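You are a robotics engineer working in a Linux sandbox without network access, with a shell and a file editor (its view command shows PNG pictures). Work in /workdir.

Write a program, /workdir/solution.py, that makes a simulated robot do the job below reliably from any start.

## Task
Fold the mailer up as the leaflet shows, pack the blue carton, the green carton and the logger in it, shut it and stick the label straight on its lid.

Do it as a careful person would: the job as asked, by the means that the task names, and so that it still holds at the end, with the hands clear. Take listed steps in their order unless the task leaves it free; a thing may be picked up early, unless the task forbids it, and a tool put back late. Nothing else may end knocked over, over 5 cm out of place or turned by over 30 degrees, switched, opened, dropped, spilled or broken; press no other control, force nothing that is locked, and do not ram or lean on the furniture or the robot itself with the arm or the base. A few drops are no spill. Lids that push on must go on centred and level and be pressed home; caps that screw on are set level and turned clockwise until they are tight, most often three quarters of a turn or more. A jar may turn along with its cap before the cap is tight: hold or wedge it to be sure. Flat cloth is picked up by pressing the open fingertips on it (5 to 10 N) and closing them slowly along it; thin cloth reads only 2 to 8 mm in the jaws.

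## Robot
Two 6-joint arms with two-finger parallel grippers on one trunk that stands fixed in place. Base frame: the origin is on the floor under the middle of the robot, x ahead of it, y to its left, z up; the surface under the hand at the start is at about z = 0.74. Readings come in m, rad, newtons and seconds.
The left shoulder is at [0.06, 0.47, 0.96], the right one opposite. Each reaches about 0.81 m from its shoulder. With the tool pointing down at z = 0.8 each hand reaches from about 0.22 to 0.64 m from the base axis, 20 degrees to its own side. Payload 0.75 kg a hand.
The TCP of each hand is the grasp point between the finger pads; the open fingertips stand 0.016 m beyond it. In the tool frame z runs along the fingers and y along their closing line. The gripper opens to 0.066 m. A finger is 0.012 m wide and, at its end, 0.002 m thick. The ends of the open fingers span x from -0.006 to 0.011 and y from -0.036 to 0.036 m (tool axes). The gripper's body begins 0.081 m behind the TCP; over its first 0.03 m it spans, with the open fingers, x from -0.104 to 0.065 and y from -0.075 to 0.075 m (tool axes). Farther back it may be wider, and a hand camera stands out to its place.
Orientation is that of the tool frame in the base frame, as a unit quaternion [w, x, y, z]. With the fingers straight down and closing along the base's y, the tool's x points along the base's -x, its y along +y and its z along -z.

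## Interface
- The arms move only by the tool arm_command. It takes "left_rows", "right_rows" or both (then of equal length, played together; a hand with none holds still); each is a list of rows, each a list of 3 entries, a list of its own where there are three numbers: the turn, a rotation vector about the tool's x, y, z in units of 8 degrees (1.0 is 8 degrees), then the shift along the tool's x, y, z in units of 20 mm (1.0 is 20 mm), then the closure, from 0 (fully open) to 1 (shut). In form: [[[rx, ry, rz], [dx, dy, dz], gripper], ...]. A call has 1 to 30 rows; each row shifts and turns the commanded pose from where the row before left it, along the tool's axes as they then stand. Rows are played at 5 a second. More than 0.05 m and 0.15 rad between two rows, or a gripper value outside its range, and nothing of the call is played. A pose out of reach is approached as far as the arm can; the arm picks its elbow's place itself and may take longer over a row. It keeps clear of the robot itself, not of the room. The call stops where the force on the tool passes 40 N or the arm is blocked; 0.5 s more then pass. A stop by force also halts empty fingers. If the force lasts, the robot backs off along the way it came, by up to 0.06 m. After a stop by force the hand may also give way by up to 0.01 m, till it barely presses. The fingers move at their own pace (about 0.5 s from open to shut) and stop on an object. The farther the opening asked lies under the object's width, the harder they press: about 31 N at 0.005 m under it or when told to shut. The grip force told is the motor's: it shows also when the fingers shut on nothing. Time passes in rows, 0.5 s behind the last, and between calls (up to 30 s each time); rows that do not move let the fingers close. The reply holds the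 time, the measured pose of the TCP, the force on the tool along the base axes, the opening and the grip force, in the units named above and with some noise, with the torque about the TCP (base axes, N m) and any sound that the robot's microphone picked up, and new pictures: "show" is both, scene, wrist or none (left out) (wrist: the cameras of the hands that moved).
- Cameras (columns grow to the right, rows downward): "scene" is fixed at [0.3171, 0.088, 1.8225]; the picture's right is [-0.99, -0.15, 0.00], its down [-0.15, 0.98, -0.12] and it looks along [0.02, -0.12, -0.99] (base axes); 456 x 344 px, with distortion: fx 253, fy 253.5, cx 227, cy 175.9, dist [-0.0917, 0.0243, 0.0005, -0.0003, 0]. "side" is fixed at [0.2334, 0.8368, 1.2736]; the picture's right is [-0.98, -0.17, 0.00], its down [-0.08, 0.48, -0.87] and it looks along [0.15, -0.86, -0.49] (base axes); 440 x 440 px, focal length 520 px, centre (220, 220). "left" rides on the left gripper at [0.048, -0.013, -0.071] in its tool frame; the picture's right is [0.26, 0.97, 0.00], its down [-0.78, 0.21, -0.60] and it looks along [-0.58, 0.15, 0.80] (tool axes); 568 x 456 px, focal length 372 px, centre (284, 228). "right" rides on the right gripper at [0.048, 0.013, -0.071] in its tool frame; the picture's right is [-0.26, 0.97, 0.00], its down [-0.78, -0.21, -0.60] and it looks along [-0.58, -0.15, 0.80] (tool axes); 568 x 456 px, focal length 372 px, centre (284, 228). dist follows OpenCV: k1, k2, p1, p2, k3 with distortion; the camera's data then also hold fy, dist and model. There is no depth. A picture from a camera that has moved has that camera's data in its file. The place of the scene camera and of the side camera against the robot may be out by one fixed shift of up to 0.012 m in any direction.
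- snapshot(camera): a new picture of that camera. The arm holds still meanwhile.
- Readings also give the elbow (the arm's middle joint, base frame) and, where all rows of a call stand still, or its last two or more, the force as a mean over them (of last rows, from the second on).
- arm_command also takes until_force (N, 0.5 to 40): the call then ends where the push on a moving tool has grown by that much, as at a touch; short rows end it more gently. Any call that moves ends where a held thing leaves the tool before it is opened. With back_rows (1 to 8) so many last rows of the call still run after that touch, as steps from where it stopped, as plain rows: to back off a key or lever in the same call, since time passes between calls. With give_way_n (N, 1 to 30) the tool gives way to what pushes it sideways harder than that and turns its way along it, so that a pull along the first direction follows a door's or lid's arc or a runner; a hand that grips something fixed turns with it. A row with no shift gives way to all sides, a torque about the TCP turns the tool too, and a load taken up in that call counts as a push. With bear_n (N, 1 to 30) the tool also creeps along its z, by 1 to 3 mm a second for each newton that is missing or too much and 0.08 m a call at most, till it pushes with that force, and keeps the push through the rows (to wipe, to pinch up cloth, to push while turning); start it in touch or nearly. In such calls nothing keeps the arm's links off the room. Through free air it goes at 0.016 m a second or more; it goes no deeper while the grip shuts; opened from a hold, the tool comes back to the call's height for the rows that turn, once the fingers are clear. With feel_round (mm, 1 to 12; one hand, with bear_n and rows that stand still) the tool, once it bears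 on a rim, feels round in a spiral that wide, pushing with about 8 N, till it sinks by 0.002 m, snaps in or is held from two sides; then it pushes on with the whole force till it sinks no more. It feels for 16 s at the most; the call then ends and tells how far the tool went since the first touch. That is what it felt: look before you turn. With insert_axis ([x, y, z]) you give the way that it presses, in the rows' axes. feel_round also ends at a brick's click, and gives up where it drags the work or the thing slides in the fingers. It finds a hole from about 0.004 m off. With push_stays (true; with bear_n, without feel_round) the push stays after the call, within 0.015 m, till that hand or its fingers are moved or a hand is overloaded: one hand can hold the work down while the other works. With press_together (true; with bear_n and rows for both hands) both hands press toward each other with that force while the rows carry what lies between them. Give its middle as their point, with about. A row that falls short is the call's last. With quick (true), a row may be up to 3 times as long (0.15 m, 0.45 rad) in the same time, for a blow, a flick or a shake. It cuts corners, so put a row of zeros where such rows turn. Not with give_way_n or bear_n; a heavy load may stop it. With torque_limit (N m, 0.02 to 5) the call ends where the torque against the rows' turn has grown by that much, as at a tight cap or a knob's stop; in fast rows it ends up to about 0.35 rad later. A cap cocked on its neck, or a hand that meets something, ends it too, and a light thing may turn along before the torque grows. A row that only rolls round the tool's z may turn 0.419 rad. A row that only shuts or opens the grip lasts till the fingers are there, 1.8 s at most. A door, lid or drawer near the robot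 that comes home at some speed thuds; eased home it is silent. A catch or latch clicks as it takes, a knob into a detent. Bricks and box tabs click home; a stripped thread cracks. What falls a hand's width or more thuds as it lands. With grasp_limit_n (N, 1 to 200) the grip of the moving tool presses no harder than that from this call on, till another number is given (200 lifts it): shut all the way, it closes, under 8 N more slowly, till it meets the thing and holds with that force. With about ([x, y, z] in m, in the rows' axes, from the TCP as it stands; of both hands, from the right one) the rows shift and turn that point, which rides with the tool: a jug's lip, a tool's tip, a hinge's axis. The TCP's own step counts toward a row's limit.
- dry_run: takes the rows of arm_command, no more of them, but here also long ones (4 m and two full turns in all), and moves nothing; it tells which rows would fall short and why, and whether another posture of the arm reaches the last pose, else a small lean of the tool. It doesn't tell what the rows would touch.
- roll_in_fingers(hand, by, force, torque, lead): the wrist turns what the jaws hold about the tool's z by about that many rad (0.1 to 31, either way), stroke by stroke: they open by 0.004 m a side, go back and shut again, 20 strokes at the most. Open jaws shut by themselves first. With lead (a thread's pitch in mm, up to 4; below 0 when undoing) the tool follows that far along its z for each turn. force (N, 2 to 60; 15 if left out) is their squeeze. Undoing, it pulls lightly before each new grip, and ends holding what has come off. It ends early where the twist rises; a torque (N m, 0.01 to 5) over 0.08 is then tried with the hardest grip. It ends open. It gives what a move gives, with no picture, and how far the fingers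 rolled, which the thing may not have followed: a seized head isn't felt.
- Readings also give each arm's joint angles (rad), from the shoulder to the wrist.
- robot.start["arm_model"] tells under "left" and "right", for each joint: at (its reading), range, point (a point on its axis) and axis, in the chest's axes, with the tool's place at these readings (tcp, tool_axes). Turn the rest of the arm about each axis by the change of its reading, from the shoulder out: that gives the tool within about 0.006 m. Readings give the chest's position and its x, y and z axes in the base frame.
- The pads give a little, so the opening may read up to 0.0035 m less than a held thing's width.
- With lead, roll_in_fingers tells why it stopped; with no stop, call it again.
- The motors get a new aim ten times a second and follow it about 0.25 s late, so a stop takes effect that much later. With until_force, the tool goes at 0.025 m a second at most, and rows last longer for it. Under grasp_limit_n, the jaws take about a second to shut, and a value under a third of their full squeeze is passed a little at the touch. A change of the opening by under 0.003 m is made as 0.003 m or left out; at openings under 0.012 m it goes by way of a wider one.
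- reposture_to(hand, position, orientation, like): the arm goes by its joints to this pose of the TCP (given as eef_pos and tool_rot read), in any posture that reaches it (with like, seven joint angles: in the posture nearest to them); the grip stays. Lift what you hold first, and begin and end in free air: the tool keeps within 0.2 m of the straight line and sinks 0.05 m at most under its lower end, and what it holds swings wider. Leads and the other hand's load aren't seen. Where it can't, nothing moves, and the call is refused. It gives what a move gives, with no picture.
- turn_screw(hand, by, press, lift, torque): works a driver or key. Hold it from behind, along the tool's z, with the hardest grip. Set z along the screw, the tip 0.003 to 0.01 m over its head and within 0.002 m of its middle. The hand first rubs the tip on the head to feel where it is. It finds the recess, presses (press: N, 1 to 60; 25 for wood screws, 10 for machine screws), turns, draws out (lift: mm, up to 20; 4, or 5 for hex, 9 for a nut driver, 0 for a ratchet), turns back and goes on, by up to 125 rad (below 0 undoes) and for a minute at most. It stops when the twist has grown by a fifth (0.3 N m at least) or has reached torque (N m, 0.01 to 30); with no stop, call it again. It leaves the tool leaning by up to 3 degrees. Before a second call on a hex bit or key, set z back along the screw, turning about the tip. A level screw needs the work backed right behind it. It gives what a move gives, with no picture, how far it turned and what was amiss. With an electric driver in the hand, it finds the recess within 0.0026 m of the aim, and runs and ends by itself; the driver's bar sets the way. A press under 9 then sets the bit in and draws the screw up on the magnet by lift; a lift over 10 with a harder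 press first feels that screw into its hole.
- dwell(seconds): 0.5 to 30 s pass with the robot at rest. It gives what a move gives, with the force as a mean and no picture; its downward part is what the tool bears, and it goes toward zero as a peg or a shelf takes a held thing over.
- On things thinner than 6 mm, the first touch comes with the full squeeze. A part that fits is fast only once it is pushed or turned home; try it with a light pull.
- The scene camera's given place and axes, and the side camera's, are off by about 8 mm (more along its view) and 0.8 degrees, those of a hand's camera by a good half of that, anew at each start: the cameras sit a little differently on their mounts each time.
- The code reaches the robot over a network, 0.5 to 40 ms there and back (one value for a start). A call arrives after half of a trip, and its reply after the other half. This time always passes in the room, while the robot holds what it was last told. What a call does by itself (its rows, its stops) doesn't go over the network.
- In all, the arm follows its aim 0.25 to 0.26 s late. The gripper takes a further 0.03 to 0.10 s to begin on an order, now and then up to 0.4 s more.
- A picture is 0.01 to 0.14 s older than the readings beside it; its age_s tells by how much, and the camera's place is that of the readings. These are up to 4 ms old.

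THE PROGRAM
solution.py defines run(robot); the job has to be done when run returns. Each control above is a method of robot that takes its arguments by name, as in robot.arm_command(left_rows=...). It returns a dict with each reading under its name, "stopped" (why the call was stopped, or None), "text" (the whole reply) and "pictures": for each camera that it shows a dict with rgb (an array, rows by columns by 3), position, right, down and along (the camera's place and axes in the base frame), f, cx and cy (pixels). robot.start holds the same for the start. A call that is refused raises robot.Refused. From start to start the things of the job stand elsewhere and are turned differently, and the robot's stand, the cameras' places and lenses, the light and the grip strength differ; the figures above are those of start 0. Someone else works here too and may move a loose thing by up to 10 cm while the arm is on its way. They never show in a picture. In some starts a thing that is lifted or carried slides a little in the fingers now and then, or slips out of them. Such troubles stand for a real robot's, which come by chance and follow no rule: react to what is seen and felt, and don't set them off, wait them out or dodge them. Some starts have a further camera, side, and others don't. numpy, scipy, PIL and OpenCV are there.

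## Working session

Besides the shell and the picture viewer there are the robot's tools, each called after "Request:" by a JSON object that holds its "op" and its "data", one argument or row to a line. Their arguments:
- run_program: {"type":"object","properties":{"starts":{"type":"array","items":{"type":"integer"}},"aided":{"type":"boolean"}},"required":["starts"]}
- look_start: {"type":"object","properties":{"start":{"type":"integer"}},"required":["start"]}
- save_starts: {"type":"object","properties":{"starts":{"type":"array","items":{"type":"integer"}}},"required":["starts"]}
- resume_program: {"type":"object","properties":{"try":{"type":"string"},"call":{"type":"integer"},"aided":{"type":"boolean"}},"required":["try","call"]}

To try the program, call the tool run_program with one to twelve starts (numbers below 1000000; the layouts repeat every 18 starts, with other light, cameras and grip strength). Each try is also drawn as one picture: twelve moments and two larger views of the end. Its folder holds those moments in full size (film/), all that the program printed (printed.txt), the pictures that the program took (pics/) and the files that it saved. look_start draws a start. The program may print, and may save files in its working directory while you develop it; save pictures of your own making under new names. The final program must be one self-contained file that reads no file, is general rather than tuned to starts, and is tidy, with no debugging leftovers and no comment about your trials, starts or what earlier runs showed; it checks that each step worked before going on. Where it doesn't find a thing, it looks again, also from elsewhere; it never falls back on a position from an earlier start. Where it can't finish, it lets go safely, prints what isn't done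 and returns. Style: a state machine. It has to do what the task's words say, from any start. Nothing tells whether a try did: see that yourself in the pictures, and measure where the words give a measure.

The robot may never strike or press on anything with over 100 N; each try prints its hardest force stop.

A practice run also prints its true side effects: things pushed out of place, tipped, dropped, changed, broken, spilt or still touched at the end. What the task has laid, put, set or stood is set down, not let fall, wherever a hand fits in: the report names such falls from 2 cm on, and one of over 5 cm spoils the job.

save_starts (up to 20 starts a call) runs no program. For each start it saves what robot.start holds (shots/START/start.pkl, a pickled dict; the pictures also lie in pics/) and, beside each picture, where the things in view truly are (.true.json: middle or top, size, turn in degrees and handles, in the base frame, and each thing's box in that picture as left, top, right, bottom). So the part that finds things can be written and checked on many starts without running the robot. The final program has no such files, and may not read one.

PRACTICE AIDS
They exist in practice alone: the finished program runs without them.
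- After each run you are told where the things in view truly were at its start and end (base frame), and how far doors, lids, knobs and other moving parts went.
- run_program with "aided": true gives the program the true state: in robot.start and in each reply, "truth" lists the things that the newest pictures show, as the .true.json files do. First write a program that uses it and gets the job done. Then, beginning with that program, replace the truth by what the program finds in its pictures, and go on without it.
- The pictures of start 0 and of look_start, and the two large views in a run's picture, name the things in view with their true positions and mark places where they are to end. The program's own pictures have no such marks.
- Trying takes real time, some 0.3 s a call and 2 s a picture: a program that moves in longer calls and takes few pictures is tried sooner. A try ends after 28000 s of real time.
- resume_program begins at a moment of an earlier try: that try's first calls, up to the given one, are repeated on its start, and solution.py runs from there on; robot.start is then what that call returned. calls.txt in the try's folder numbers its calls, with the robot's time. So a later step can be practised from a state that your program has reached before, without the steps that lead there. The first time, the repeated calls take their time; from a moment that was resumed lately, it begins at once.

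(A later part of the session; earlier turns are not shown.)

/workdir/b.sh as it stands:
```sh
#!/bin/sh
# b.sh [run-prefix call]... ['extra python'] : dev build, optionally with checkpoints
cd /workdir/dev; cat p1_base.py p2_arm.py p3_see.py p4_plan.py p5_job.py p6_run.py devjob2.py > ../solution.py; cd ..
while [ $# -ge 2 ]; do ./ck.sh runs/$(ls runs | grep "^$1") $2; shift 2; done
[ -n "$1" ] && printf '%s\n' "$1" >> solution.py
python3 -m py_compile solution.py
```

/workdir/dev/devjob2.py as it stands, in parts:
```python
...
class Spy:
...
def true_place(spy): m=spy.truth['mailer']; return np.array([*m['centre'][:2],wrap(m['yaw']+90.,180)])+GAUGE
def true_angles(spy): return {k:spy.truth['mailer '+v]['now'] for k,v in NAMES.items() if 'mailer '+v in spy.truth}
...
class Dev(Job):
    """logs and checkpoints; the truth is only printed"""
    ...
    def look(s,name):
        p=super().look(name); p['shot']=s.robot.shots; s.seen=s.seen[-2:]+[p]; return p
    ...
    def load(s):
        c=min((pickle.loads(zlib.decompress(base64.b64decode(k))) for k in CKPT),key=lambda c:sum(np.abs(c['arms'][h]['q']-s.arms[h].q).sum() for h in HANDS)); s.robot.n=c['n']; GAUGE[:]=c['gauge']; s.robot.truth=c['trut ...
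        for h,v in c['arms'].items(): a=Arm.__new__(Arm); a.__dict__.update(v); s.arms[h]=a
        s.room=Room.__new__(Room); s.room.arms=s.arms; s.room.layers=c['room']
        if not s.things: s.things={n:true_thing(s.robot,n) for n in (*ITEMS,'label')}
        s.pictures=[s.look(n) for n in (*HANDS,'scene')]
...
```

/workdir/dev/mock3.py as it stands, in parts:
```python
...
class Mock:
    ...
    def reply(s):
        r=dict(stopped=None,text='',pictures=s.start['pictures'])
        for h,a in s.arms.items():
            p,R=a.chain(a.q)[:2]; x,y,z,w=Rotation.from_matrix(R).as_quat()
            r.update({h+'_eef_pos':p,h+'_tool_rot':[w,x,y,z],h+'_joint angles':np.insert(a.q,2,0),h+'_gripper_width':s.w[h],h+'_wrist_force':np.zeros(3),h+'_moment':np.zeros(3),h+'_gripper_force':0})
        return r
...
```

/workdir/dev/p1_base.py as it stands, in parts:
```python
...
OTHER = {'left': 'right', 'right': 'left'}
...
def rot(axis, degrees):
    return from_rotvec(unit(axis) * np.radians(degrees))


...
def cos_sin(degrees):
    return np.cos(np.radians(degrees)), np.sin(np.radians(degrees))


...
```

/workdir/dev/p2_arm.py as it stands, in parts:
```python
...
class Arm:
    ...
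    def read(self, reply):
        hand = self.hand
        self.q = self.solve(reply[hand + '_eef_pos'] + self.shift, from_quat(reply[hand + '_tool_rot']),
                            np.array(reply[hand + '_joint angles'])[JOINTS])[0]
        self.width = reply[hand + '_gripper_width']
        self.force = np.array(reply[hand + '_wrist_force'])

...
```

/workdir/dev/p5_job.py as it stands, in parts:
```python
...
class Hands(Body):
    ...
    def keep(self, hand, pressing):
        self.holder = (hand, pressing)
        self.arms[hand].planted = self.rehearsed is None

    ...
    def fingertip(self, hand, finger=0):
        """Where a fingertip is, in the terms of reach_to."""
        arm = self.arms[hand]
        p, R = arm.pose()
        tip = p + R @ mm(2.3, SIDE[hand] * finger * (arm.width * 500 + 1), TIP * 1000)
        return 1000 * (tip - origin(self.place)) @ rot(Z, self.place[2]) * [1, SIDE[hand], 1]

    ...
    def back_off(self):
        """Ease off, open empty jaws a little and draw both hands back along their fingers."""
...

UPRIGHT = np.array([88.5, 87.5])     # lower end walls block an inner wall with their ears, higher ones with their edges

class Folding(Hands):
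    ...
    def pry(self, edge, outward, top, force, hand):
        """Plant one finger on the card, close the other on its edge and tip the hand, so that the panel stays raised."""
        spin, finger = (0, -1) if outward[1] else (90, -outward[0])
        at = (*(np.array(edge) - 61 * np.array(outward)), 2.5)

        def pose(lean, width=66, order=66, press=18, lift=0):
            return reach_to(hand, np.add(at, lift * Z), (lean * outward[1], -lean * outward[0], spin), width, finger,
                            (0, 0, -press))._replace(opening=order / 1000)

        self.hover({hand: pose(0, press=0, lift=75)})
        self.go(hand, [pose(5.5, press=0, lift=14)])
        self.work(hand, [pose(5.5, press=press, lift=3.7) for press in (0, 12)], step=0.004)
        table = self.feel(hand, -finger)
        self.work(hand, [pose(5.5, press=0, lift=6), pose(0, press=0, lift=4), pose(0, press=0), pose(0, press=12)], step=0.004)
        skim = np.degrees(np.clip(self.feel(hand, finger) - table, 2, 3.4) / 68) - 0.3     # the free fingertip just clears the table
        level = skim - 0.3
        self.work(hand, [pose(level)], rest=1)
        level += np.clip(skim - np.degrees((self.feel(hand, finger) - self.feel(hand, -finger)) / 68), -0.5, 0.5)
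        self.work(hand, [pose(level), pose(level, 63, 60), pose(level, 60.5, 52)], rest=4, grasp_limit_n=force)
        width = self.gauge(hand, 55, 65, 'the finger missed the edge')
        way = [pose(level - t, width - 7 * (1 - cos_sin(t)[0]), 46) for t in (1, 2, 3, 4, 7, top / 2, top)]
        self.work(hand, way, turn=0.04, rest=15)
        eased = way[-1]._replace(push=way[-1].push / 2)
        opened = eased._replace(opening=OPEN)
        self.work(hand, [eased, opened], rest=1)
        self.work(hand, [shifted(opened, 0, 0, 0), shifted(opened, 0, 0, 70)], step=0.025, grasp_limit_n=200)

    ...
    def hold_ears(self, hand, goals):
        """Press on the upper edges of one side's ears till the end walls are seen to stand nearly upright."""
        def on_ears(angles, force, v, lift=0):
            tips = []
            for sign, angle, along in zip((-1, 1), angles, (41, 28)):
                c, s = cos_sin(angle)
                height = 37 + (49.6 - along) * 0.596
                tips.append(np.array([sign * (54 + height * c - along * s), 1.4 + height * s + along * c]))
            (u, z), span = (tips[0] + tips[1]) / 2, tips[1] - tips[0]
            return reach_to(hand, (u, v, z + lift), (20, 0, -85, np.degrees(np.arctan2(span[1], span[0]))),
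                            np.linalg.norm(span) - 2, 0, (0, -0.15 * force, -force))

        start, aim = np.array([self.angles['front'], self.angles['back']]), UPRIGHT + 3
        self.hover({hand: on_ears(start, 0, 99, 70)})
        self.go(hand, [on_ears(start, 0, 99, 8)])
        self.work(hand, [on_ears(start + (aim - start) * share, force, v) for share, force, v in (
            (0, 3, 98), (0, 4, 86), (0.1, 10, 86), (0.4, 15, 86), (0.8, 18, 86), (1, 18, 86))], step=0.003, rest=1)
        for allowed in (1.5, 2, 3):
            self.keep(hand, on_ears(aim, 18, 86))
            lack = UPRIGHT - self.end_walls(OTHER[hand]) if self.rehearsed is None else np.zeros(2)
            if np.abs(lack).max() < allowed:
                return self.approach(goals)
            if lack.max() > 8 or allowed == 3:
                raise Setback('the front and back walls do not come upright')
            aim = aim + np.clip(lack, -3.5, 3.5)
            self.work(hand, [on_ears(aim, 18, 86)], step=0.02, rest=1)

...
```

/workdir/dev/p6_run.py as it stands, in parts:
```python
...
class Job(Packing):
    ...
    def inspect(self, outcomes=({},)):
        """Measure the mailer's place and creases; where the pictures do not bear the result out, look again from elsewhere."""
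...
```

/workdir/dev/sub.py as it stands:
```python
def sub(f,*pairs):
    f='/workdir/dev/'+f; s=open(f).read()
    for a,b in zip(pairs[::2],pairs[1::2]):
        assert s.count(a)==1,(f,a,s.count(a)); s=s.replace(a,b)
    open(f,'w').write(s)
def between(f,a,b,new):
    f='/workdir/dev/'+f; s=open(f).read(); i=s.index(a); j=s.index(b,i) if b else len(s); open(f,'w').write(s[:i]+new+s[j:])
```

```bash
cd /workdir; cat dev/p4_plan.py; cat dev/devjob2.py; cat dev/e50.py dev/e51.py dev/e52.py dev/e53.py dev/e54.py; cat ck.sh
```

```text
# ---------------------------------------------------------------- planning

def reach_to(hand, at, tilt, opening=0.0, finger=0, push=(0, 0, 0)):
    """A hand's pose in a thing's frame, from millimetres, degrees and newtons.

    at is the place of one fingertip (finger 1 or -1) or of the middle between them (0). tilt is the lean to
    the hand's own side, the lean toward the robot, the spin about the fingers and, if any, a further swing
    toward the robot. v counts toward the hand's own side, so the same numbers serve both hands.
    """
    mirror = np.diag([1.0, SIDE[hand], 1.0])
    outward, back, spin, swing = (*tilt, 0)[:4]
    R = mirror @ rot(Y, -swing) @ rot(X, -outward) @ rot(Y, -back) @ DOWN @ rot(Z, spin) @ mirror
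    tip = mm(2.3, SIDE[hand] * finger * (opening / 2 + 1), TIP * 1000)
    return Pose(mirror @ mm(*at) - R @ tip, R, opening / 1000, mirror @ push)


def placed(pose, place):
    """A pose in the frame of a thing at that place, given in the base frame."""
    R = rot(Z, place[2])
    return Pose(origin(place) + R @ pose.p, R @ pose.R, pose.opening, R @ pose.push)


def shifted(pose, *shift):
    return Pose(pose.p + mm(*shift), pose.R, pose.opening)


def turned(pose, point, turn):
    return Pose(point + turn @ (pose.p - point), turn @ pose.R, pose.opening, turn @ pose.push)


def yaw_turns(places):
    return Rotation.from_rotvec(np.radians(places[:, 2:]) * Z).as_matrix()


def spread(points, places):
    """Points in a thing's frame, given in the base frame for each of many places."""
    return points @ yaw_turns(places).transpose(0, 2, 1) + (places * [1, 1, 0] + TABLE * Z)[:, None]


def hand_points(opening):
    """Points on the fingers, the gripper's body and its two cameras, in the tool frame."""
    def grid(xs, ys, zs):
        return np.stack(np.meshgrid(xs, ys, zs), -1).reshape(-1, 3)

    half = opening * 500
    fingers = [grid(xs, (-half - thick, half + thick), z)
               for xs, thick, z in (((-3, 8), 2, 16), ((-14, 13), 16, -14), ((-26, 20), 32, -50))]
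    return np.vstack(fingers + [grid((-35, 20), np.linspace(-75, 75, 7), (-81, -108, -135)),
                                grid((-108, -70), (-25, 25), (-84, -135)), grid(65, (-28, 28), (-71, -111)),
                                grid((-35, 35), (-35, 35), (-180, -230))]) / 1000


class Room:
    """What stands round the mailer: how far a point is from it, and where on the table a step fits in."""

    def __init__(self, arms, taken, label):
        cells = table_cells()
        local = np.abs((cells - label.p) @ label.R - mm(*FEEDER_AT))[..., :2]
        feeder = (local < mm(*FEEDER[:2]) / 2).all(-1) | (np.abs((cells - label.p) @ label.R)[..., :2] < mm(*LABEL[:2]) / 2 + 0.006).all(-1)
        self.arms = arms
        self.layers = [(TABLE + height, CELL * cv2.distanceTransform((~mask).astype(np.uint8), cv2.DIST_L2, 5))
                       for height, mask in ((0.042, taken), (0.08, feeder), (0.13, taken & (cells[..., 0] > 0.62)))]

    def gap(self, points, cells=True):
        shape = np.array(self.layers[0][1].shape)
        i, j = np.moveaxis(np.clip(np.round((points[..., :2] - FIRST_CELL) / CELL).astype(int), 0, shape - 1), -1, 0)
        stand = np.maximum(points[..., 0] - 0.19, points[..., 2] - 0.84)
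        return np.min([stand] + [np.maximum(distance[i, j], points[..., 2] - top) for top, distance in self.layers if cells], 0)

    def crowding(self, points, places):
        """For each place, how near points in the mailer's frame come to other things: 0 is at ease, 1 is at a limit."""
        return (0.018 - self.gap(spread(points, places)).min(1, initial=1)) / 0.014

    def cost(self, poses, places):
        """For each place of the mailer, how badly the hands' poses fit there."""
        places = np.atleast_2d(places)
        points = np.vstack([hand_points(pose.opening) @ pose.R.T + pose.p for _, pose in poses])
        points = points[points[:, 2] < 0.15]
        points = points[np.unique(np.round(points / 0.008), axis=0, return_index=True)[1]]
        costs = [np.full(len(places), -0.4), self.crowding(points, places) + 0.1]
        for hand, arm in self.arms.items():
            own = [pose for name, pose in poses if name == hand]
            if own:
                p, R = np.array([pose.p for pose in own]), np.array([pose.R for pose in own])
                costs.append(arm.strain(spread(p, places), yaw_turns(places)[:, None] @ R).max(1))
        return np.max(costs, 0)

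    def choose(self, rehearsals, place, angles, later=()):
        """Which of the rehearsed acts to do, and where: in this place if one fits, else in the nearest that fits well.

        A place where the later poses fit too is preferred.
        """
        def costs(places):
            own = np.maximum([self.cost(poses, places) for poses in rehearsals], self.crowding(card, places))
            return own + 0.4 * np.clip(self.cost(later, places) + 0.2, 0, 1.6) if later else own

        card = folded(angles)[::3]
        here = costs(place[None])[:, 0] + 10 * (place[0] < 0.31)
        if here.min() < 0.6:
            return here.argmin(), place
        places = np.stack(np.meshgrid(np.arange(0.32, 0.47, 0.01), np.arange(-0.1, 0.17, 0.01), np.arange(-40, 41, 10)), -1).reshape(-1, 3)
        passing = np.max([self.crowding(card, place + (places - place) * t) for t in (0.2, 0.4, 0.6, 0.8)], 0)
        there = np.hstack([costs(part) for part in np.array_split(places, 16)])
        there += 3 * np.maximum(0, passing - max(0.7, self.crowding(card, place[None])[0]))
        if here.min() < there.min() + 0.25:
            return here.argmin(), place
        way = np.linalg.norm((places - place) / [0.1, 0.1, 60], axis=1)
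        k, i = np.unravel_index(np.argmin(4 * there + 0.4 * way + np.abs(places[:, 2]) / 60), there.shape)
        return k, places[i]


import pickle, time, traceback, base64, zlib
np.set_printoptions(linewidth=200,suppress=True,precision=1)
class Spy:
    def __init__(s,robot): s.rb=robot; s.start=robot.start; s.Refused=robot.Refused; s.n=0; s.shots=0; s.truth={}; s.fresh=set(); s.note(robot.start)
    def note(s,r):
        for t in r.get('truth') or []: s.truth[t['name']]=t; s.fresh.add(t['name'])
        for l in r.get('text','').split('\n'):
            if ': [' not in l and not l.startswith(('time_s','left_gr','right_gr','left_hand','taken')) and l.strip() and 'picture' not in l and 'stops so far' not in l and 'held thing left' not in l: print('   >',s.n,l[:160])
        return r
    def __getattr__(s,k):
        f=getattr(s.rb,k)
        def g(**kw):
            s.n+=1; s.shots+=k=='snapshot'; return s.note(f(**kw))
        return g
NAMES={'front':'front wall','back':'back wall','lid':'lid','tuck':'tuck flap'}
for _h in HANDS: NAMES.update({_h+' '+a:_h+' '+b for a,b in (('back ear','back ear'),('front ear','front ear'),('wing','lid wing'),('outer','outer wall'),('top','wall top'),('inner','inner wall'))})
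def short(n): return n.replace('right ','R').replace('left ','L').replace('front ear','fe').replace('back ear','be').replace('outer','o').replace('top','t').replace('inner','i').replace('wing','w')
GAUGE=np.zeros(3)
def true_place(spy): m=spy.truth['mailer']; return np.array([*m['centre'][:2],wrap(m['yaw']+90.,180)])+GAUGE
def true_angles(spy): return {k:spy.truth['mailer '+v]['now'] for k,v in NAMES.items() if 'mailer '+v in spy.truth}
def true_thing(spy,name):
    t=spy.truth[name]; return Thing(np.array(t['centre'])+GAUGE,rot(Z,wrap(t['yaw']+90.,180) if name=='label' else t['yaw']))
CKPT=None; UNTIL=None; TRACE=False; SKIP=(); PEEK=(); TAIL=3
def _pack(v):
    if isinstance(v,(Thing,Pose)): return ('!'+type(v).__name__,tuple(v))
    if isinstance(v,dict): return {k:_pack(x) for k,x in v.items()}
    return v
def _unpack(v):
    if isinstance(v,tuple) and len(v)==2 and isinstance(v[0],str) and v[0][0]=='!': return globals()[v[0][1:]](*v[1])
    if isinstance(v,dict): return {k:_unpack(x) for k,x in v.items()}
    return v
def yaw_of(R): return np.degrees(np.arctan2(R[1,0],R[0,0]))
class Dev(Job):
    """logs and checkpoints; the truth is only printed"""
    log=[]; state=None; shown={}; seen=[]
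    def look(s,name):
        p=super().look(name); p['shot']=s.robot.shots; s.seen=s.seen[-2:]+[p]; return p
    def record(s,kind,pictures,**more):
        keep=('name','pose','q','f','fy','cx','cy','dist','shot','position','right','down','along')
        s.log.append(dict(kind=kind,n=s.robot.n,state=s.state,attempt=s.attempt,pictures=[{k:p[k] for k in keep if k in p} for p in pictures],
            truth=dict(s.robot.truth),fresh=set(s.robot.fresh),place=s.place,angles=dict(s.angles),hands={h:(*a.pose(),a.width) for h,a in s.arms.items()},gauge=GAUGE.copy(),**_pack(more))); s.robot.fresh=set()
    def calibrate_on_blank(s):
        super().calibrate_on_blank(); s.record('survey',s.pictures[:-len(s.fixed)])
        if s.robot.truth: GAUGE[:2]=(s.place-true_place(s.robot))[:2]; print('  gauge',GAUGE*1000,s.place-true_place(s.robot))
    def inspect(s,outcomes=({},)):
        before=(s.place,dict(s.angles)); n=s.robot.shots
        try: super().inspect(outcomes)
        finally: s.record('inspect',s.pictures,before=before,outcomes=outcomes)
        a=true_angles(s.robot); ch=[k for k,v in s.angles.items() if abs(v-s.shown.get(k,0))>2.5 or abs(a.get(k,0)-s.shown.get(k+'!',0))>5]
        s.shown={**s.shown,**{k:s.angles[k] for k in ch},**{k+'!':a.get(k,0) for k in ch}}
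        print(f'  [{s.robot.n}]',' '.join(f'{short(k)}={s.angles[k]:.0f}'+(f'({a[k]:.0f})' if k in a else '') for k in ch),'|',s.place*[1000,1000,1],
              (s.place-true_place(s.robot))*[1000,1000,1] if a else '','AGAIN'*(s.robot.shots>n+3))
    def confirm(s,hands):
        ok=super().confirm(hands); s.record('confirm',s.seen[-2:],ok=ok)
        if not ok: print('  DOUBT')
        return ok
    def end_walls(s,hand):
        r=super().end_walls(hand); s.record('walls',s.seen[-2:]); a=true_angles(s.robot); print('  walls',r,[a.get(k) for k in ('front','back','left back ear','left front ear','right back ear','right front ear')]); return r
    def spot(s,name,picture):
        ok=super().spot(name,picture); s.record('spot',[picture],name=name,ok=ok)
        if not ok: print('  NOT SEEN',name)
        elif name in s.robot.truth:
            t=relative(s.things[name],true_thing(s.robot,name)); print('  spot',name,t.p*1000,'%.1f'%wrap(yaw_of(t.R),360 if name=='label' else 180),'SIDE'*(s.sizes[name]!=ITEMS.get(name,LABEL)))
        return ok
    def sight_held(s,hand,name,held,camera,*a):
        try: new=super().sight_held(hand,name,held,camera,*a)
        finally: s.record('held',s.seen[-1:],name=name,held=held)
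        d=relative(new,held); print('  held',name,d.p*1000,np.degrees(to_rotvec(d.R)),end='')
        print(' err',(absolute(new,Thing(*s.arms[hand].pose())).p-true_thing(s.robot,name).p)@rot(Z,s.place[2])*1000) if s.robot.truth else print()
        return new
    def packed(s,name):
        ok=super().packed(name)
        if ok and s.robot.truth:
            for n in ITEMS:
                t=relative(true_thing(s.robot,n),Thing(origin(s.place),rot(Z,s.place[2])))
                if abs(t.p[1])<0.09 and (n==name or name=='logger'): print('  in',n,t.p*1000,'%.0f'%wrap(yaw_of(t.R),180),'tilt',s.robot.truth[n]['tilt'])
        return ok
    def labelled(s):
        ok=super().labelled()
        if ok:
            print('  label seen at',s.label_at,end=' ')
            if s.robot.truth: t=relative(true_thing(s.robot,'label'),Thing(origin(s.place),rot(Z,s.place[2]))); print('true',t.p*1000,'%.0f'%wrap(yaw_of(t.R),180),s.robot.truth['label']['foot_top_z'],end='')
            print()
        return ok
    def bring(s,acts,later=None):
        act=super().bring(acts,later)
        if len(acts)>1: print('  by',HANDS[acts.index(act)])
        return act
    def slide(s,goal): print('  slide',goal*[1000,1000,1]); super().slide(goal)
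    def drag(s,goal): print('  drag',goal*[1000,1000,1]); super().drag(goal)
    def move(s,ways,**k):
        ok=super().move(ways,**k)
        if TRACE and s.place is not None and (k.get('touching') or not ok):
            for h in ways:
                a=s.arms[h]; e=1000*(a.pose()[0]-a.last[0])@rot(Z,s.place[2])*[1,SIDE[h],1]; print('     ',s.robot.n,h[0],'tip',s.fingertip(h),'err',e,'F',a.force,'w %.1f'%(a.width*1000))
        return ok
    def work(s,hand,way,**k):
        super().work(hand,way,**k)
        if s.rehearsed is None and s.state and s.state.startswith(PEEK):
            for c in ('scene',*HANDS): s.look(c)
            a=true_angles(s.robot); m=s.robot.truth['mailer']
            print('     ',s.robot.n,hand[0],' '.join(f'{short(k)}={a[k]:.0f}' for k in a if abs(a[k])>3),'|',(true_place(s.robot)-s.place)*[1000,1000,1],m['tilt'],
                  *[f'{h[0]}{s.fingertip(h)}{1000*(s.arms[h].pose()[0]-s.arms[h].aimed()[0])@rot(Z,s.place[2])*[1,SIDE[h],1]} w{s.arms[h].width*1000:.0f}' for h in HANDS])
    def save(s):
        d={k:v for k,v in s.__dict__.items() if k not in ('robot','reply','room','arms','log','pictures','seen')}
        pickle.dump(dict(gauge=GAUGE,n=s.robot.n,truth=s.robot.truth,d=_pack(d),arms={h:{k:tuple(v) if k=='last' else v for k,v in a.__dict__.items()} for h,a in s.arms.items()},room=s.room.layers),open(f'ck_{s.robot.n}.pkl','wb'))
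    def load(s):
        c=min((pickle.loads(zlib.decompress(base64.b64decode(k))) for k in CKPT),key=lambda c:sum(np.abs(c['arms'][h]['q']-s.arms[h].q).sum() for h in HANDS)); s.robot.n=c['n']; GAUGE[:]=c['gauge']; s.robot.truth=c['truth'] if s.robot.truth else {}; s.__dict__.update(_unpack(c['d']))
        for h,v in c['arms'].items(): a=Arm.__new__(Arm); a.__dict__.update(v); s.arms[h]=a
        s.room=Room.__new__(Room); s.room.arms=s.arms; s.room.layers=c['room']
        if not s.things: s.things={n:true_thing(s.robot,n) for n in (*ITEMS,'label')}
        s.pictures=[s.look(n) for n in (*HANDS,'scene')]
    def states(s):
        states=super().states(); names=[x.name for x in states]
        return [x for x in states[names.index(s.state) if s.state else 0:names.index(UNTIL) if UNTIL else None] if x.name not in SKIP]
    def achieve(s,state):
        s.state=state.name
        if s.room: s.save()
        print(s.robot.n,state.name); super().achieve(state)
def run(robot):
    import contextlib
    with open('out.txt','w',buffering=1) as f, contextlib.redirect_stdout(f): run2(robot)
    print(''.join(open('out.txt').readlines()[-TAIL:]))
def run2(robot):
    job=Dev(Spy(robot)); t0=time.time(); undone='?'
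    try:
        if CKPT: job.load()
        undone=job.work_through()
        if UNTIL and not undone: job.state=UNTIL; job.save()
        else: job.finish()
    except Exception: print(traceback.format_exc()[-700:])
    pickle.dump(job.log,open('log.pkl','wb')); print('undone',undone[:1],'calls',job.robot.n,'real %.0f s'%(time.time()-t0))
# label window scan / tuck + slide trace
def scan(job):
    s=job; hand='right'; s.grip=s.label_grip(); print('grip',s.grip)
    def top(): s.look('left'); t=s.robot.truth['label']; return t
    for grip in ([s.grip]):
        def pinch(opening,ahead=0,up=0,back=0): return pinch_label(s.things['label'],*grip,opening,back,up,ahead)
        s.fly({hand:pinch(66,0,45,30),'left':aside('left')}); s.spot('label',s.look(hand))
        s.drive({hand:[pinch(66,0,12,30)]},step=0.012); s.spot('label',s.look(hand))
        for ahead,up in ((0,0),(-2,0),(-4,0),(-6,0),(-8,0),(0,2.5),(0,-2),(2,0),(4,0),(6,0)):
            s.drive({hand:[pinch(66,ahead,up,30),pinch(66,ahead,up)]},step=0.006)
            ok=s.move({hand:[pinch(o,ahead,up) for o in (*range(62,5,-4),0)]},touching=True,rest=4)
            w=s.arms[hand].width; s.look(hand); s.look('scene'); t=s.robot.truth['label']; l=s.things['label']
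            print('  ',grip,ahead,up,'ok',ok,'w %.1f'%(w*1000),'top',t['foot_top_z'],'tilt',t['tilt'],(np.array(t['centre'])+GAUGE-l.p)@l.R*1000,'F',s.arms[hand].force)
            s.move({hand:[pinch(o,ahead,up) for o in (10,16,22,34,66)]+[pinch(66,ahead,up,30),pinch(66,0,12,30)]},step=0.008,touching=True)
            s.look('scene'); s.look(hand); t=s.robot.truth['label']
            if t['foot_top_z'][1]>0.818 or t['foot_top_z'][0]<0.81 or np.linalg.norm((np.array(t['centre'])+GAUGE-l.p)[:2])>0.004: print('   left at',t['foot_top_z'],(np.array(t['centre'])+GAUGE-l.p)@l.R*1000); s.spot('label',s.look(hand))
def tuck(job,places):
    global TRACE
    s=job
    for goal,hand in places:
        goal=np.array(goal)/[1000,1000,1]; s.state='slide'
        for _ in range(3):
            if apart(goal,s.place)<0.012: break
            TRACE=True
            try: s.slide(goal)
            except Setback as e: print(e); s.back_off()
            TRACE=False; s.inspect()
        for k in range(3):
            s.state='pry the tuck'; TRACE=True
            try: s.pry((263,40),(1,0),32,11,hand)
            except Setback as e: print(e); s.back_off()
            TRACE=False; s.inspect([{'tuck':a} for a in (15,0,5,10,20)])
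            if s.angles['tuck']>7: return
def run2(robot):
    job=Dev(Spy(robot)); t0=time.time(); x=round(job.robot.truth['mailer']['centre'][0]*100)
    try:
        job.survey(); job.inspect()
        if x==26: tuck(job,[((343,59,-7),'left')][:0]+[((395,58,40),'left')])
        elif x==32: tuck(job,[((389,-17,-38),'right')])
        else: scan(job)
    except Exception: print(traceback.format_exc()[-700:])
    pickle.dump(job.log,open('log.pkl','wb')); print('calls',job.robot.n,'real %.0f s'%(time.time()-t0))
def pry2(self,edge,outward,top,force,hand,back=61,press0=18):
        spin, finger = (0, -1) if outward[1] else (90, -outward[0])
        at = (*(np.array(edge) - back * np.array(outward)), 2.5)
        def pose(lean, width=66, order=66, press=press0, lift=0):
            return reach_to(hand, np.add(at, lift * Z), (lean * outward[1], -lean * outward[0], spin), width, finger,
                            (0, 0, -press))._replace(opening=order / 1000)
        def show(tag):
            self.look('scene'); self.look(OTHER[hand]); a=true_angles(self.robot); arm=self.arms[hand]; R=rot(Z,self.place[2]).T@arm.pose()[1]
            print('    ',tag,'planted',self.fingertip(hand,finger),'free',self.fingertip(hand,-finger),'w %.1f'%(arm.width*1000),'g %.0f'%self.reply[hand+'_gripper_force'],'roll %.1f'%np.degrees(R[2,0]),'F',arm.force@rot(Z,self.place[2]),
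                  {k:a[k] for k in (('tuck','lid') if outward[0]>0 else ('front',))},((true_place(self.robot)-self.place)*[1000,1000,0])@rot(Z,self.place[2]))
        self.hover({hand: pose(0, press=0, lift=75)})
        self.go(hand, [pose(5.5, press=0, lift=14)])
        self.work(hand, [pose(5.5, press=press, lift=3.7) for press in (0, 12)], step=0.004)
        table = self.feel(hand, -finger); show('table')
        self.work(hand, [pose(5.5, press=0, lift=6), pose(0, press=0, lift=4), pose(0, press=0), pose(0, press=12)], step=0.004); show('card')
        skim = np.degrees(np.clip(self.feel(hand, finger) - table, 2, 3.4) / 68) - 0.3
        level = skim - 0.3
        self.work(hand, [pose(level)], rest=1)
        level += np.clip(skim - np.degrees((self.feel(hand, finger) - self.feel(hand, -finger)) / 68), -0.5, 0.5)
        self.work(hand, [pose(level), pose(level, 63, 60), pose(level, 60.5, 52)], rest=4, grasp_limit_n=force); show('shut')
        width = self.gauge(hand, 55, 65, 'the finger missed the edge')
        for ts in ((1,2),(3,4),(7,),(11,),(16,),(22,),(top,)):
            way = [pose(level - t, width - 7 * (1 - cos_sin(t)[0]), 46) for t in ts]
            self.work(hand, way, turn=0.04); show(ts[-1])
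            if self.arms[hand].width<0.049: break
        eased = way[-1]._replace(push=way[-1].push / 2)
        opened = eased._replace(opening=OPEN)
        self.work(hand, [eased, opened], rest=1)
        self.work(hand, [shifted(opened, 0, 0, 0), shifted(opened, 0, 0, 70)], step=0.025, grasp_limit_n=200)
def goto(s,*goals):
    for goal in goals:
        goal=np.array(goal)/[1000,1000,1]
        for _ in range(3):
            if apart(goal,s.place)<0.012: break
            try: s.slide(goal)
            except Setback as e: print(e); s.back_off()
            s.inspect()
def run2(robot):
    job=s=Dev(Spy(robot)); t0=time.time(); x=round(job.robot.truth['mailer']['centre'][0]*100)
    try:
        job.survey(); job.inspect(); job.state='x'
        if x==26: goto(s,(340,50,10),(395,58,40)); hand='left'
        else: goto(s,(330,-85,-20)); hand='right'
        job.save()
        for k in range(2):
            try: pry2(s,(263,40),(1,0),32,11,hand)
            except Setback as e: print(e); s.back_off()
            s.inspect([{'tuck':a} for a in (15,0,5,10,20)])
            if s.angles['tuck']>3: break
        goto(s,(395,0,0))
        pry2(s,(-108.8,75),(-1,0),38,10,'left')
    except Exception: print(traceback.format_exc()[-700:])
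    pickle.dump(job.log,open('log.pkl','wb')); print('calls',job.robot.n,'real %.0f s'%(time.time()-t0))
TAIL=1
TAIL=1; UNTIL='lock the left side wall'
_work=Dev.work
def peek(s,hand):
    for c in ('scene',*HANDS): s.look(c)
    a=true_angles(s.robot); m=s.robot.truth['mailer']; arm=s.arms[hand]; ta=s.robot.truth['mailer '+hand+' outer wall']
    print('  ',s.robot.n,' '.join(f'{short(k)}={a[k]:.0f}' for k in ('front','back',hand+' outer',hand+' top',hand+' inner')),'|',(true_place(s.robot)-s.place)*[1000,1000,1],'z %.0f'%(1000*(ta['centre'][2]-TABLE)),
          s.fingertip(hand,-1),1000*(arm.pose()[0]-arm.aimed()[0])@rot(Z,s.place[2])*[1,SIDE[hand],1],np.degrees(to_rotvec(arm.pose()[1]@arm.aimed()[1].T))@rot(Z,s.place[2]),'w%.1f g%.0f'%(arm.width*1000,s.reply[hand+'_gripper_force']),arm.force)
def work(s,hand,way,**k):
    _work(s,hand,way,**k)
    if s.rehearsed is None and s.state.startswith('roll') and s.state.split()[2]==hand and (k.get('counter') or 'rest' in k): peek(s,hand)
Dev.work=work
_st=Dev.states
Dev.states=lambda s:[x._replace(tries=1) for x in _st(s)]
_w2=Dev.work
def work(s,hand,way,**k):
    if s.rehearsed is None and s.attempt==0 and k.get('grasp_limit_n')==10: way=[shifted(way[0],0,0,2)]; k={'rest':1}
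    elif s.rehearsed is None and s.attempt==0 and k.get('grasp_limit_n')==200: way=[shifted(way[-2],0,0,2),way[-1]]
    _work(s,hand,way,**k)
    if s.rehearsed is None and s.state.startswith('roll') and (s.attempt or k.get('step')==0.012) and s.holder: peek(s,'left')
Dev.work=work
Dev.states=lambda s:[x._replace(tries=2) for x in _st(s)]
TAIL=1
def run2(robot):
    job=Dev(Spy(robot)); job.load(); s=job
    s.bring([partial(s.roll_side,'left')]); true=s.place.copy()
    _w=Dev.work
    def work(s,hand,way,**k):
        _w(s,hand,way,**k)
        if False:
            s.look('scene'); s.look('right'); a=true_angles(s.robot); print('    peak',[a[k] for k in ('front','back','right front ear','right back ear','lid')],'w%.1f'%(s.arms[hand].width*1000))
    Dev.work=work
    s.confirm=lambda hands: True
    for du,dv in ERR:
        true=s.place.copy(); s.place=true+[*(rot(Z,true[2])@mm(du,-dv,0))[:2],0]; print(du,dv)
        try: s.hold_ears('right',{})
        except Setback as e: print(e)
        except ValueError: pass
        s.release(); s.place=true; s.inspect()
ERR=((2,0),(-2,0),(0,2),(-1,-2))
TAIL=40
#!/bin/sh
# ck.sh runs/xxx N : embed checkpoint in solution.py (several: the one nearest to the start's joints is used)
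python3 -c "
import base64,zlib,sys
open('/workdir/solution.py','a').write('\nCKPT=(CKPT or [])+[%r]\n'%base64.b64encode(zlib.compress(open('/workdir/$1/ck_$2.pkl','rb').read())).decode())"
```

```bash
cd /workdir; ls runs | tail -20; for d in runs/076*; do echo $d; cut -c1-210 $d/out.txt | tail -45; done
```

```text
074_start62
074_start63
074_start64
074_start65
075_start56
075_start58
075_start62
075_start64
076_start57
076_start64
077_start59
078_start59
079_start59
080_start59
081_start59
082_start59
083_start59
084_start59
085_start59
086_start59
runs/076_start57
  gauge [ 1.1 -0.2  0. ] [ 0.   0.  -0.6]
  spot blue carton [-3.1  0.5 -2.1] -0.4 
  spot green carton [-3.4 -0.4 -3.7] -0.1 
  spot logger [-2.1 -2.3 -3.1] -0.1 
  NOT SEEN label
  spot label [-2.2  1.2  0.9] 0.3 
  [41]  | [366.  -14.2 -26.5] [-0.1 -0.  -0.5] 
  slide [330. -85. -20.]
  [58]  | [334.9 -77.8 -21.4] [ 0.8  0.4 -0.4] 
     table planted [203.1  40.7   5.3] free [269.8  41.1  -0.9] w 65.0 g 0 roll 0.2 F [-2.8 -2.9 19.4] {'tuck': -0.0, 'lid': 0.1} [-0.6 -0.7  0. ]
     card planted [201.4  39.2   1.9] free [269.1  39.    1.7] w 65.7 g 0 roll 0.2 F [ 2.2  0.5 21.1] {'tuck': 0.2, 'lid': -0.0} [-0.6 -0.7  0. ]
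     shut planted [201.7  39.1   2.2] free [263.   39.   -0.2] w 59.3 g 10 roll -0.1 F [ 9.   9.9 12.3] {'tuck': 0.7, 'lid': -0.0} [-0.6 -0.7  0. ]
     2 planted [201.3  39.4   2.1] free [262.6  39.4   2.1] w 59.3 g 9 roll -0.1 F [ 9.7 11.9 11. ] {'tuck': 3.4, 'lid': -0.0} [-0.6 -0.7  0. ]
     4 planted [200.6  40.    2.2] free [261.9  40.2   3.9] w 59.3 g 9 roll 0.0 F [10.7 12.9 10.6] {'tuck': 5.4, 'lid': -0.0} [-0.6 -0.7  0. ]
     7 planted [199.9  40.6   2. ] free [261.   41.1   7. ] w 59.3 g 9 roll -0.1 F [ 9.  10.9 11. ] {'tuck': 9.2, 'lid': -0.0} [-1.9 -0.1  0. ]
     11 planted [200.2  40.7   2.2] free [260.1  41.1  10.9] w 58.5 g 9 roll -0.0 F [ 9.3 11.6 11.2] {'tuck': 13.5, 'lid': -0.0} [-1.9 -0.1  0. ]
     16 planted [200.4  40.6   2.4] free [259.   41.1  16. ] w 58.1 g 8 roll -0.0 F [ 7.6 10.3 11.5] {'tuck': 19.5, 'lid': -0.0} [-1.9 -0.1  0. ]
     22 planted [202.   40.9   2.3] free [247.9  41.   18.5] w 46.7 g 0 roll 0.3 F [ 4.4  8.3 12.7] {'tuck': 4.8, 'lid': -0.0} [-0.6 -0.7  0. ]
  [96] tuck=4(5) | [332.  -75.8 -22.1] [-0.1  0.4 -0.1] 
  slide [395.   0.   0.]
  [121]  | [394.2  -3.   -0.3] [ 0.2  0.2 -0.3] 
     table planted [-48.8  75.9   5.5] free [-115.5   75.7   -0.8] w 65.0 g 0 roll -0.0 F [ 1.2  0.6 15.6] {'front': -0.0} [-0.2 -0.2  0. ]
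     card planted [-47.1  76.2   2. ] free [-114.8   76.2    1.8] w 65.7 g 0 roll -0.1 F [-0.9  1.3 18.6] {'front': 0.0} [-0.2 -0.2  0. ]
     shut planted [-46.9  76.1   1.7] free [-108.9   75.9   -0.6] w 60.0 g 9 roll 0.7 F [-5.5  7.8 23.4] {'front': 0.3} [-0.2 -0.2  0. ]
     2 planted [-47.1  76.2   2.1] free [-109.1   75.8    1.6] w 60.0 g 9 roll 0.1 F [-5.6  7.7 24.1] {'front': 2.1} [-0.2 -0.2  0. ]
     4 planted [-47.   75.8   1.9] free [-108.7   75.7    3.6] w 59.7 g 9 roll 0.4 F [-4.9  8.  23.5] {'front': 4.3} [-0.2 -0.2  0. ]
     7 planted [-47.4  75.9   2.1] free [-108.8   75.7    7.2] w 59.7 g 8 roll 0.4 F [-6.4  9.4 24.5] {'front': 7.7} [-0.2 -0.2  0. ]
     11 planted [-47.   75.9   1.9] free [-107.6   75.6   11.2] w 59.3 g 9 roll 0.3 F [-7.4 10.5 24.5] {'front': 12.1} [-0.2 -0.2  0. ]
     16 planted [-47.1  75.7   2. ] free [-106.8   75.4   16.3] w 59.3 g 9 roll 0.2 F [-7.   8.9 24.4] {'front': 17.3} [-0.2 -0.2  0. ]
     22 planted [-47.1  75.5   2.3] free [-104.2   75.2   22.3] w 58.5 g 9 roll 0.1 F [-4.2  6.5 24.3] {'front': 23.8} [-0.2 -0.2  0. ]
     38 planted [-51.8  74.3   2.8] free [-96.7  74.4  35. ] w 53.2 g 7 roll -0.0 F [-9.2  9.7 26.4] {'front': 38.3} [ 0.8 -0.2  0. ]
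calls 158 real 293 s
runs/076_start64
  [58]  | [341.   53.3   9.7] [-0.3 -1.2 -0.3] 
  slide [395.  58.  40.]
the right hand cannot reach [ 0.5 -0.   0.8]
  [80]  | [389.1  62.1  34.2] [ 0.8 -0.4  0.2] AGAIN
  slide [395.  58.  40.]
the right hand cannot reach [0.5 0.  0.8]
  [90]  | [388.7  63.   34.3] [ 0.4 -0.5 -0.7] 
  slide [395.  58.  40.]
the right hand cannot reach [0.5 0.  0.8]
  [101]  | [392.5  62.1  35.8] [ 0.2 -0.4 -0.2] 
     table planted [203.5  40.1   5.9] free [270.6  40.4   0. ] w 65.4 g 0 roll -0.1 F [-3.1  5.2 18.7] {'tuck': 0.1, 'lid': -0.0} [0.1 0.5 0. ]
     card planted [202.5  40.7   2.7] free [269.9  40.9   2.5] w 65.4 g 0 roll -0.1 F [ 2.9 -3.  21. ] {'tuck': 0.3, 'lid': -0.0} [0.1 0.5 0. ]
     shut planted [202.8  40.6   3. ] free [263.4  40.8   0.7] w 58.6 g 11 roll -0.0 F [  8.2 -12.9  12.1] {'tuck': 0.5, 'lid': -0.0} [0.1 0.5 0. ]
     2 planted [202.9  40.5   2.7] free [263.5  40.8   2.3] w 58.6 g 10 roll -0.2 F [  8.  -13.5  11.1] {'tuck': 2.7, 'lid': -0.0} [0.1 0.5 0. ]
     4 planted [202.7  40.4   2.7] free [263.3  40.8   4.6] w 58.6 g 10 roll -0.1 F [  9.2 -13.9  12.7] {'tuck': 5.2, 'lid': -0.0} [0.1 0.5 0. ]
     7 planted [202.7  41.3   2.7] free [262.8  41.7   7.7] w 58.3 g 10 roll -0.5 F [  7.7 -13.3  12.2] {'tuck': 8.9, 'lid': -0.0} [0.1 0.5 0. ]
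     11 planted [202.4  41.2   2.6] free [261.7  41.6  11.7] w 58.0 g 8 roll -0.3 F [  7.2 -12.9  11.2] {'tuck': 13.7, 'lid': -0.0} [0.1 0.5 0. ]
     16 planted [205.2  42.3   3.2] free [260.2  42.5  16.5] w 54.6 g 7 roll -0.2 F [  7.9 -11.   11.8] {'tuck': 19.0, 'lid': -0.0} [0.1 0.5 0. ]
     22 planted [209.8  44.2   2.7] free [254.9  44.9  18.8] w 45.9 g 0 roll 0.0 F [  6.4 -12.7  10.9] {'tuck': 3.3, 'lid': -0.1} [-2.7  0.   0. ]
  [139]  | [386.7  54.8  36.6] [ 0.4 -0.7 -0.4] 
     table planted [202.5  38.    5.9] free [269.4  37.5  -0. ] w 65.1 g 0 roll -0.2 F [-4.5  7.6 18.5] {'tuck': 3.4, 'lid': -0.0} [0.2 0.8 0. ]
     card planted [202.4  38.3   2.5] free [269.8  38.3   2.3] w 65.4 g 0 roll -0.4 F [ 3.5 -5.5 20.6] {'tuck': 3.4, 'lid': -0.1} [0.2 0.8 0. ]
     shut planted [201.7  39.7   2.9] free [262.5  39.9   1. ] w 58.9 g 10 roll -0.5 F [ 4.9 -7.3 10.9] {'tuck': 3.7, 'lid': -0.0} [0.2 0.8 0. ]
     2 planted [201.8  39.7   2.7] free [262.4  40.    2.8] w 58.6 g 10 roll -0.3 F [  7.1 -13.4  12. ] {'tuck': 6.0, 'lid': -0.0} [0.2 0.8 0. ]
     4 planted [201.8  39.6   2.7] free [262.3  39.9   4.8] w 58.6 g 10 roll -0.4 F [  7.3 -12.6  11.2] {'tuck': 8.4, 'lid': -0.0} [0.2 0.8 0. ]
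     7 planted [201.3  39.9   2.9] free [261.4  40.4   8.2] w 58.3 g 10 roll -0.2 F [  6.1 -13.2  12.8] {'tuck': 12.1, 'lid': -0.0} [0.2 0.8 0. ]
     11 planted [201.9  39.9   2.8] free [261.2  40.3  12.1] w 58.0 g 11 roll -0.5 F [  6.  -13.8  11.2] {'tuck': 16.7, 'lid': -0.0} [0.2 0.8 0. ]
     16 planted [201.9  40.6   2.6] free [259.5  41.1  16.4] w 57.3 g 9 roll -0.2 F [  4.9 -12.5  12.5] {'tuck': 22.3, 'lid': -0.0} [-0.6  1.4  0. ]
     22 planted [206.8  42.3   3. ] free [251.8  42.7  19.3] w 45.9 g 0 roll -0.0 F [ 2.2 -4.6  9.6] {'tuck': 7.8, 'lid': -0.0} [-3.4  1.   0. ]
  [177] tuck=6(8) | [380.7  48.8  37.2] [ 0.4 -0.7  0.2] 
  slide [395.   0.   0.]
  [196]  | [396.6   2.4   6.5] [-0.7 -1.1 -0.5] 
  slide [395.   0.   0.]
  [209]  | [395.8  -1.1   1.2] [-0.5 -0.6 -0.8] 
     table planted [-48.9  76.3   4.7] free [-116.    76.3   -1.5] w 65.4 g 0 roll 0.0 F [-0.1  0.7 16.9] {'front': 0.2} [0.5 0.6 0. ]
     card planted [-46.5  77.3   1.4] free [-114.5   77.3    1. ] w 66.0 g 0 roll 0.1 F [-1.2  3.2 17.1] {'front': 0.2} [0.5 0.6 0. ]
     shut planted [-46.4  77.1   1.2] free [-108.8   77.2   -1.2] w 60.5 g 8 roll 0.4 F [-1.1  1.8 24.3] {'front': 0.4} [0.5 0.6 0. ]
     2 planted [-46.5  77.1   1.2] free [-109.    77.2    1. ] w 60.5 g 8 roll 0.1 F [-4.5  8.1 23. ] {'front': 2.5} [0.5 0.6 0. ]
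     4 planted [-46.7  77.1   1.2] free [-108.8   77.1    3.4] w 60.1 g 9 roll 0.4 F [-5.   7.  22.8] {'front': 5.0} [0.5 0.6 0. ]
     7 planted [-46.6  77.    1.3] free [-108.5   77.1    6.6] w 60.1 g 8 roll 0.4 F [-5.9  9.5 23.7] {'front': 8.2} [0.5 0.6 0. ]
     11 planted [-46.6  76.9   1.3] free [-107.7   77.    10.9] w 59.8 g 8 roll 0.4 F [-6.9  9.4 24.3] {'front': 12.6} [0.5 0.6 0. ]
     16 planted [-46.8  76.6   1.5] free [-106.5   76.6   15.9] w 59.5 g 8 roll 0.3 F [-7.  10.2 24. ] {'front': 17.7} [0.5 0.6 0. ]
     22 planted [-46.7  76.6   1.8] free [-104.5   76.6   22. ] w 59.2 g 9 roll 0.2 F [-8.  11.  25.8] {'front': 24.2} [0.5 0.6 0. ]
     38 planted [-47.9  75.9   2.1] free [-95.3  76.   36.2] w 56.4 g 7 roll 0.2 F [-11.8  14.3  28.2] {'front': 41.4} [0.5 0.6 0. ]
calls 246 real 452 s
```

```bash
cd /workdir; python3 - <<'E'
exec(open('dev/sub.py').read())
sub('p5_job.py',
"UPRIGHT = np.array([88.5, 87.5])","UPRIGHT = np.array([88.5, 86.7])",
"for allowed in (1.5, 2, 3):","for allowed in (2, 2.8, 3.5):",
"if lack.max() > 8 or allowed == 3:","if lack.max() > 8 or allowed > 3:",
"(0, 3, 98), (0, 4, 86), (0.1, 10, 86), (0.4, 15, 86), (0.8, 18, 86), (1, 18, 86))]","(0, 3, 98), (0, 4, 85), (0.1, 10, 85), (0.4, 15, 85), (0.8, 18, 85), (1, 18, 85))]",
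"self.keep(hand, on_ears(aim, 18, 86))","self.keep(hand, on_ears(aim, 18, 85))",
"self.work(hand, [on_ears(aim, 18, 86)], step=0.02, rest=1)","self.work(hand, [on_ears(aim, 18, 85)], step=0.02, rest=1)",
"""        way = [pose(level - t, width - 7 * (1 - cos_sin(t)[0]), 46) for t in (1, 2, 3, 4, 7, top / 2, top)]
        self.work(hand, way, turn=0.04, rest=15)
""","""        self.work(hand, [pose(level - t, width, 46) for t in (1, 2)])
        press = 18 + np.clip(24 - self.arms[hand].force[2], 0, 13)     # the joints' friction may have eaten up the push
        way = [pose(level - t, width - 7 * (1 - cos_sin(t)[0]), 46, press) for t in (3, 4, 7, top / 2, top)]
        self.work(hand, way, turn=0.04, rest=15)
""")
E
cat > dev/e55.py <<'E'
TAIL=12
_w=Dev.work
def work(s,hand,way,**k):
    _w(s,hand,way,**k)
    if s.rehearsed is None and (k.get('rest') in (15,4) or len(way)==2 and not k.keys()-{'x'}):
        s.look('scene'); s.look(OTHER[hand]); a=true_angles(s.robot); arm=s.arms[hand]
        print('    ','planted',s.fingertip(hand,-1),'free',s.fingertip(hand,1),'w %.1f'%(arm.width*1000),'g %.0f'%s.reply[hand+'_gripper_force'],'F',arm.force@rot(Z,s.place[2]),a['tuck'],((true_place(s.robot)-s.place)*[1000,1000,0])@rot(Z,s.place[2]))
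Dev.work=work
def run2(robot):
    s=job=Dev(Spy(robot)); job.load(); hand='left' if s.place[2]>0 else 'right'
    try: s.pry((263,40),(1,0),32,FORCE,hand)
    except Setback as e: print(e); s.back_off()
    s.inspect([{'tuck':a} for a in (15,0,5,10,20)])
FORCE=11
E
ls runs/076*/ck*; ./b.sh 076_start57 58 076_start64 101 "$(cat dev/e55.py)"
```

```text
runs/076_start57/ck_58.pkl
runs/076_start64/ck_101.pkl
```

Request:
{"op": "resume_program", "data": {
  "try": "076_start57",
  "call": 58,
  "aided": true
}}

```text
start 57: the program ran to its end; ended at 125 s after 22 calls; force stops 1, the hardest at 42 N; side effects: none; picture: runs/087_start57/film.png
truly, at the start (base frame, m): mailer middle [0.365, -0.014, 0.741], turned -116.0 degrees; blue carton middle [0.33, 0.344, 0.763], turned 72.0 degrees; mailer inside top [0.368, -0.016, 0.743], turned -116.0 degrees; green carton middle [0.401, 0.321, 0.758], turned 72.0 degrees; logger middle [0.469, 0.298, 0.757], turned 72.0 degrees; label middle [0.451, -0.387, 0.815], turned -75.0 degrees; mailer right outer wall middle [0.31, -0.125, 0.741], turned to -0.0 degrees (shut 90.0, open 0.0); sample board middle [0.401, 0.321, 0.744], turned 72.0 degrees; mailer right wall top middle [0.296, -0.153, 0.741], turned to 0.0 degrees (shut 90.0, open 0.0); mailer right back ear middle [0.385, -0.154, 0.741], turned to 0.0 degrees (shut 90.0, open 0.0); mailer left inner wall middle [0.447, 0.151, 0.741], turned to 0.0 degrees (shut 90.0, open 0.0); mailer left front ear middle [0.345, 0.125, 0.741], turned to -0.0 degrees (shut 90.0, open 0.0); mailer right front ear middle [0.241, -0.083, 0.741], turned to -0.0 degrees (shut 90.0, open 0.0); mailer left wall top middle [0.434, 0.124, 0.741], turned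 to 0.0 degrees (shut 90.0, open 0.0); mailer back wall middle [0.438, -0.051, 0.741], turned to -0.0 degrees (shut 90.0, open 0.0); mailer right inner wall middle [0.282, -0.18, 0.741], turned to 0.0 degrees (shut 90.0, open 0.0)
truly, at the end (base frame, m): mailer middle [0.331, -0.076, 0.742], turned -112.0 degrees; blue carton middle [0.33, 0.344, 0.763], turned 72.0 degrees; mailer inside top [0.334, -0.078, 0.743], turned -112.0 degrees; green carton middle [0.401, 0.321, 0.758], turned 72.0 degrees; logger middle [0.469, 0.298, 0.757], turned 72.0 degrees; label middle [0.451, -0.387, 0.815], turned -75.0 degrees; mailer right inner wall middle [0.262, -0.247, 0.742], turned to -0.0 degrees (shut 90.0, open 0.0); mailer left front ear middle [0.3, 0.061, 0.742], turned to 0.0 degrees (shut 90.0, open 0.0); mailer right wall top middle [0.273, -0.219, 0.742], turned to -0.0 degrees (shut 90.0, open 0.0); mailer right outer wall middle [0.285, -0.191, 0.742], turned to -0.0 degrees (shut 90.0, open 0.0); mailer left wall top middle [0.388, 0.067, 0.742], turned to -0.0 degrees (shut 90.0, open 0.0); mailer left inner wall middle [0.4, 0.095, 0.742], turned to -0.0 degrees (shut 90.0, open 0.0); mailer left outer wall middle [0.377, 0.039, 0.742], turned to 0.0 degrees (shut 90.0, open 0.0); mailer right front ear middle [0.213, -0.154, 0.742], turned to 0.0 degrees (shut 90.0, open 0.0); mailer right back ear middle [0.362, -0.214, 0.742], turned to 0.1 degrees (shut 90.0, open 0.0); mailer front wall middle [0.255, -0.046, 0.742], turned to -0.0 degrees (shut 90.0, open 0.0)
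truly, parts that move: mailer right outer wall turns from 90 (shut) to 0 (open) degrees: -0 at the start, -0 to -0 on the way, -0 at the end; mailer right wall top turns from 90 (shut) to 0 (open) degrees: 0 at the start, 0 to 0 on the way, -0 at the end; mailer right back ear turns from 90 (shut) to 0 (open) degrees: 0 at the start, 0 to 0.1 on the way, 0.1 at the end; mailer left inner wall turns from 90 (shut) to 0 (open) degrees: 0 at the start, 0 to 0 on the way, -0 at the end; mailer left front ear turns from 90 (shut) to 0 (open) degrees: -0 at the start, -0 to -0 on the way, 0 at the end; mailer right front ear turns from 90 (shut) to 0 (open) degrees: -0 at the start, -0 to -0 on the way, 0 at the end; mailer left wall top turns from 90 (shut) to 0 (open) degrees: 0 at the start, 0 to 0 on the way, -0 at the end; mailer back wall turns from 90 (shut) to 0 (open) degrees: -0 at the start, -0 to -0 on the way, -0 at the end
     planted [201.2  38.6   2. ] free [262.9  38.6  -0.2] w 59.7 g 10 F [ 7.2  9.1 11.1] 0.9 [-0.6 -0.7  0. ]
     planted [200.8  39.1   2.1] free [262.5  39.4   1.9] w 59.7 g 9 F [10.6 12.6 11. ] 3.4 [-0.6 -0.7  0. ]
   > 75 stopped in row 5 (right hand): the force on the tool passed its limit at 42 N (the readings are from after the stop); the commanded pose is now the measured one
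a move was stopped
  [80]  | [332.1 -75.8 -21.9] [0.1 0.3 0.1]
```

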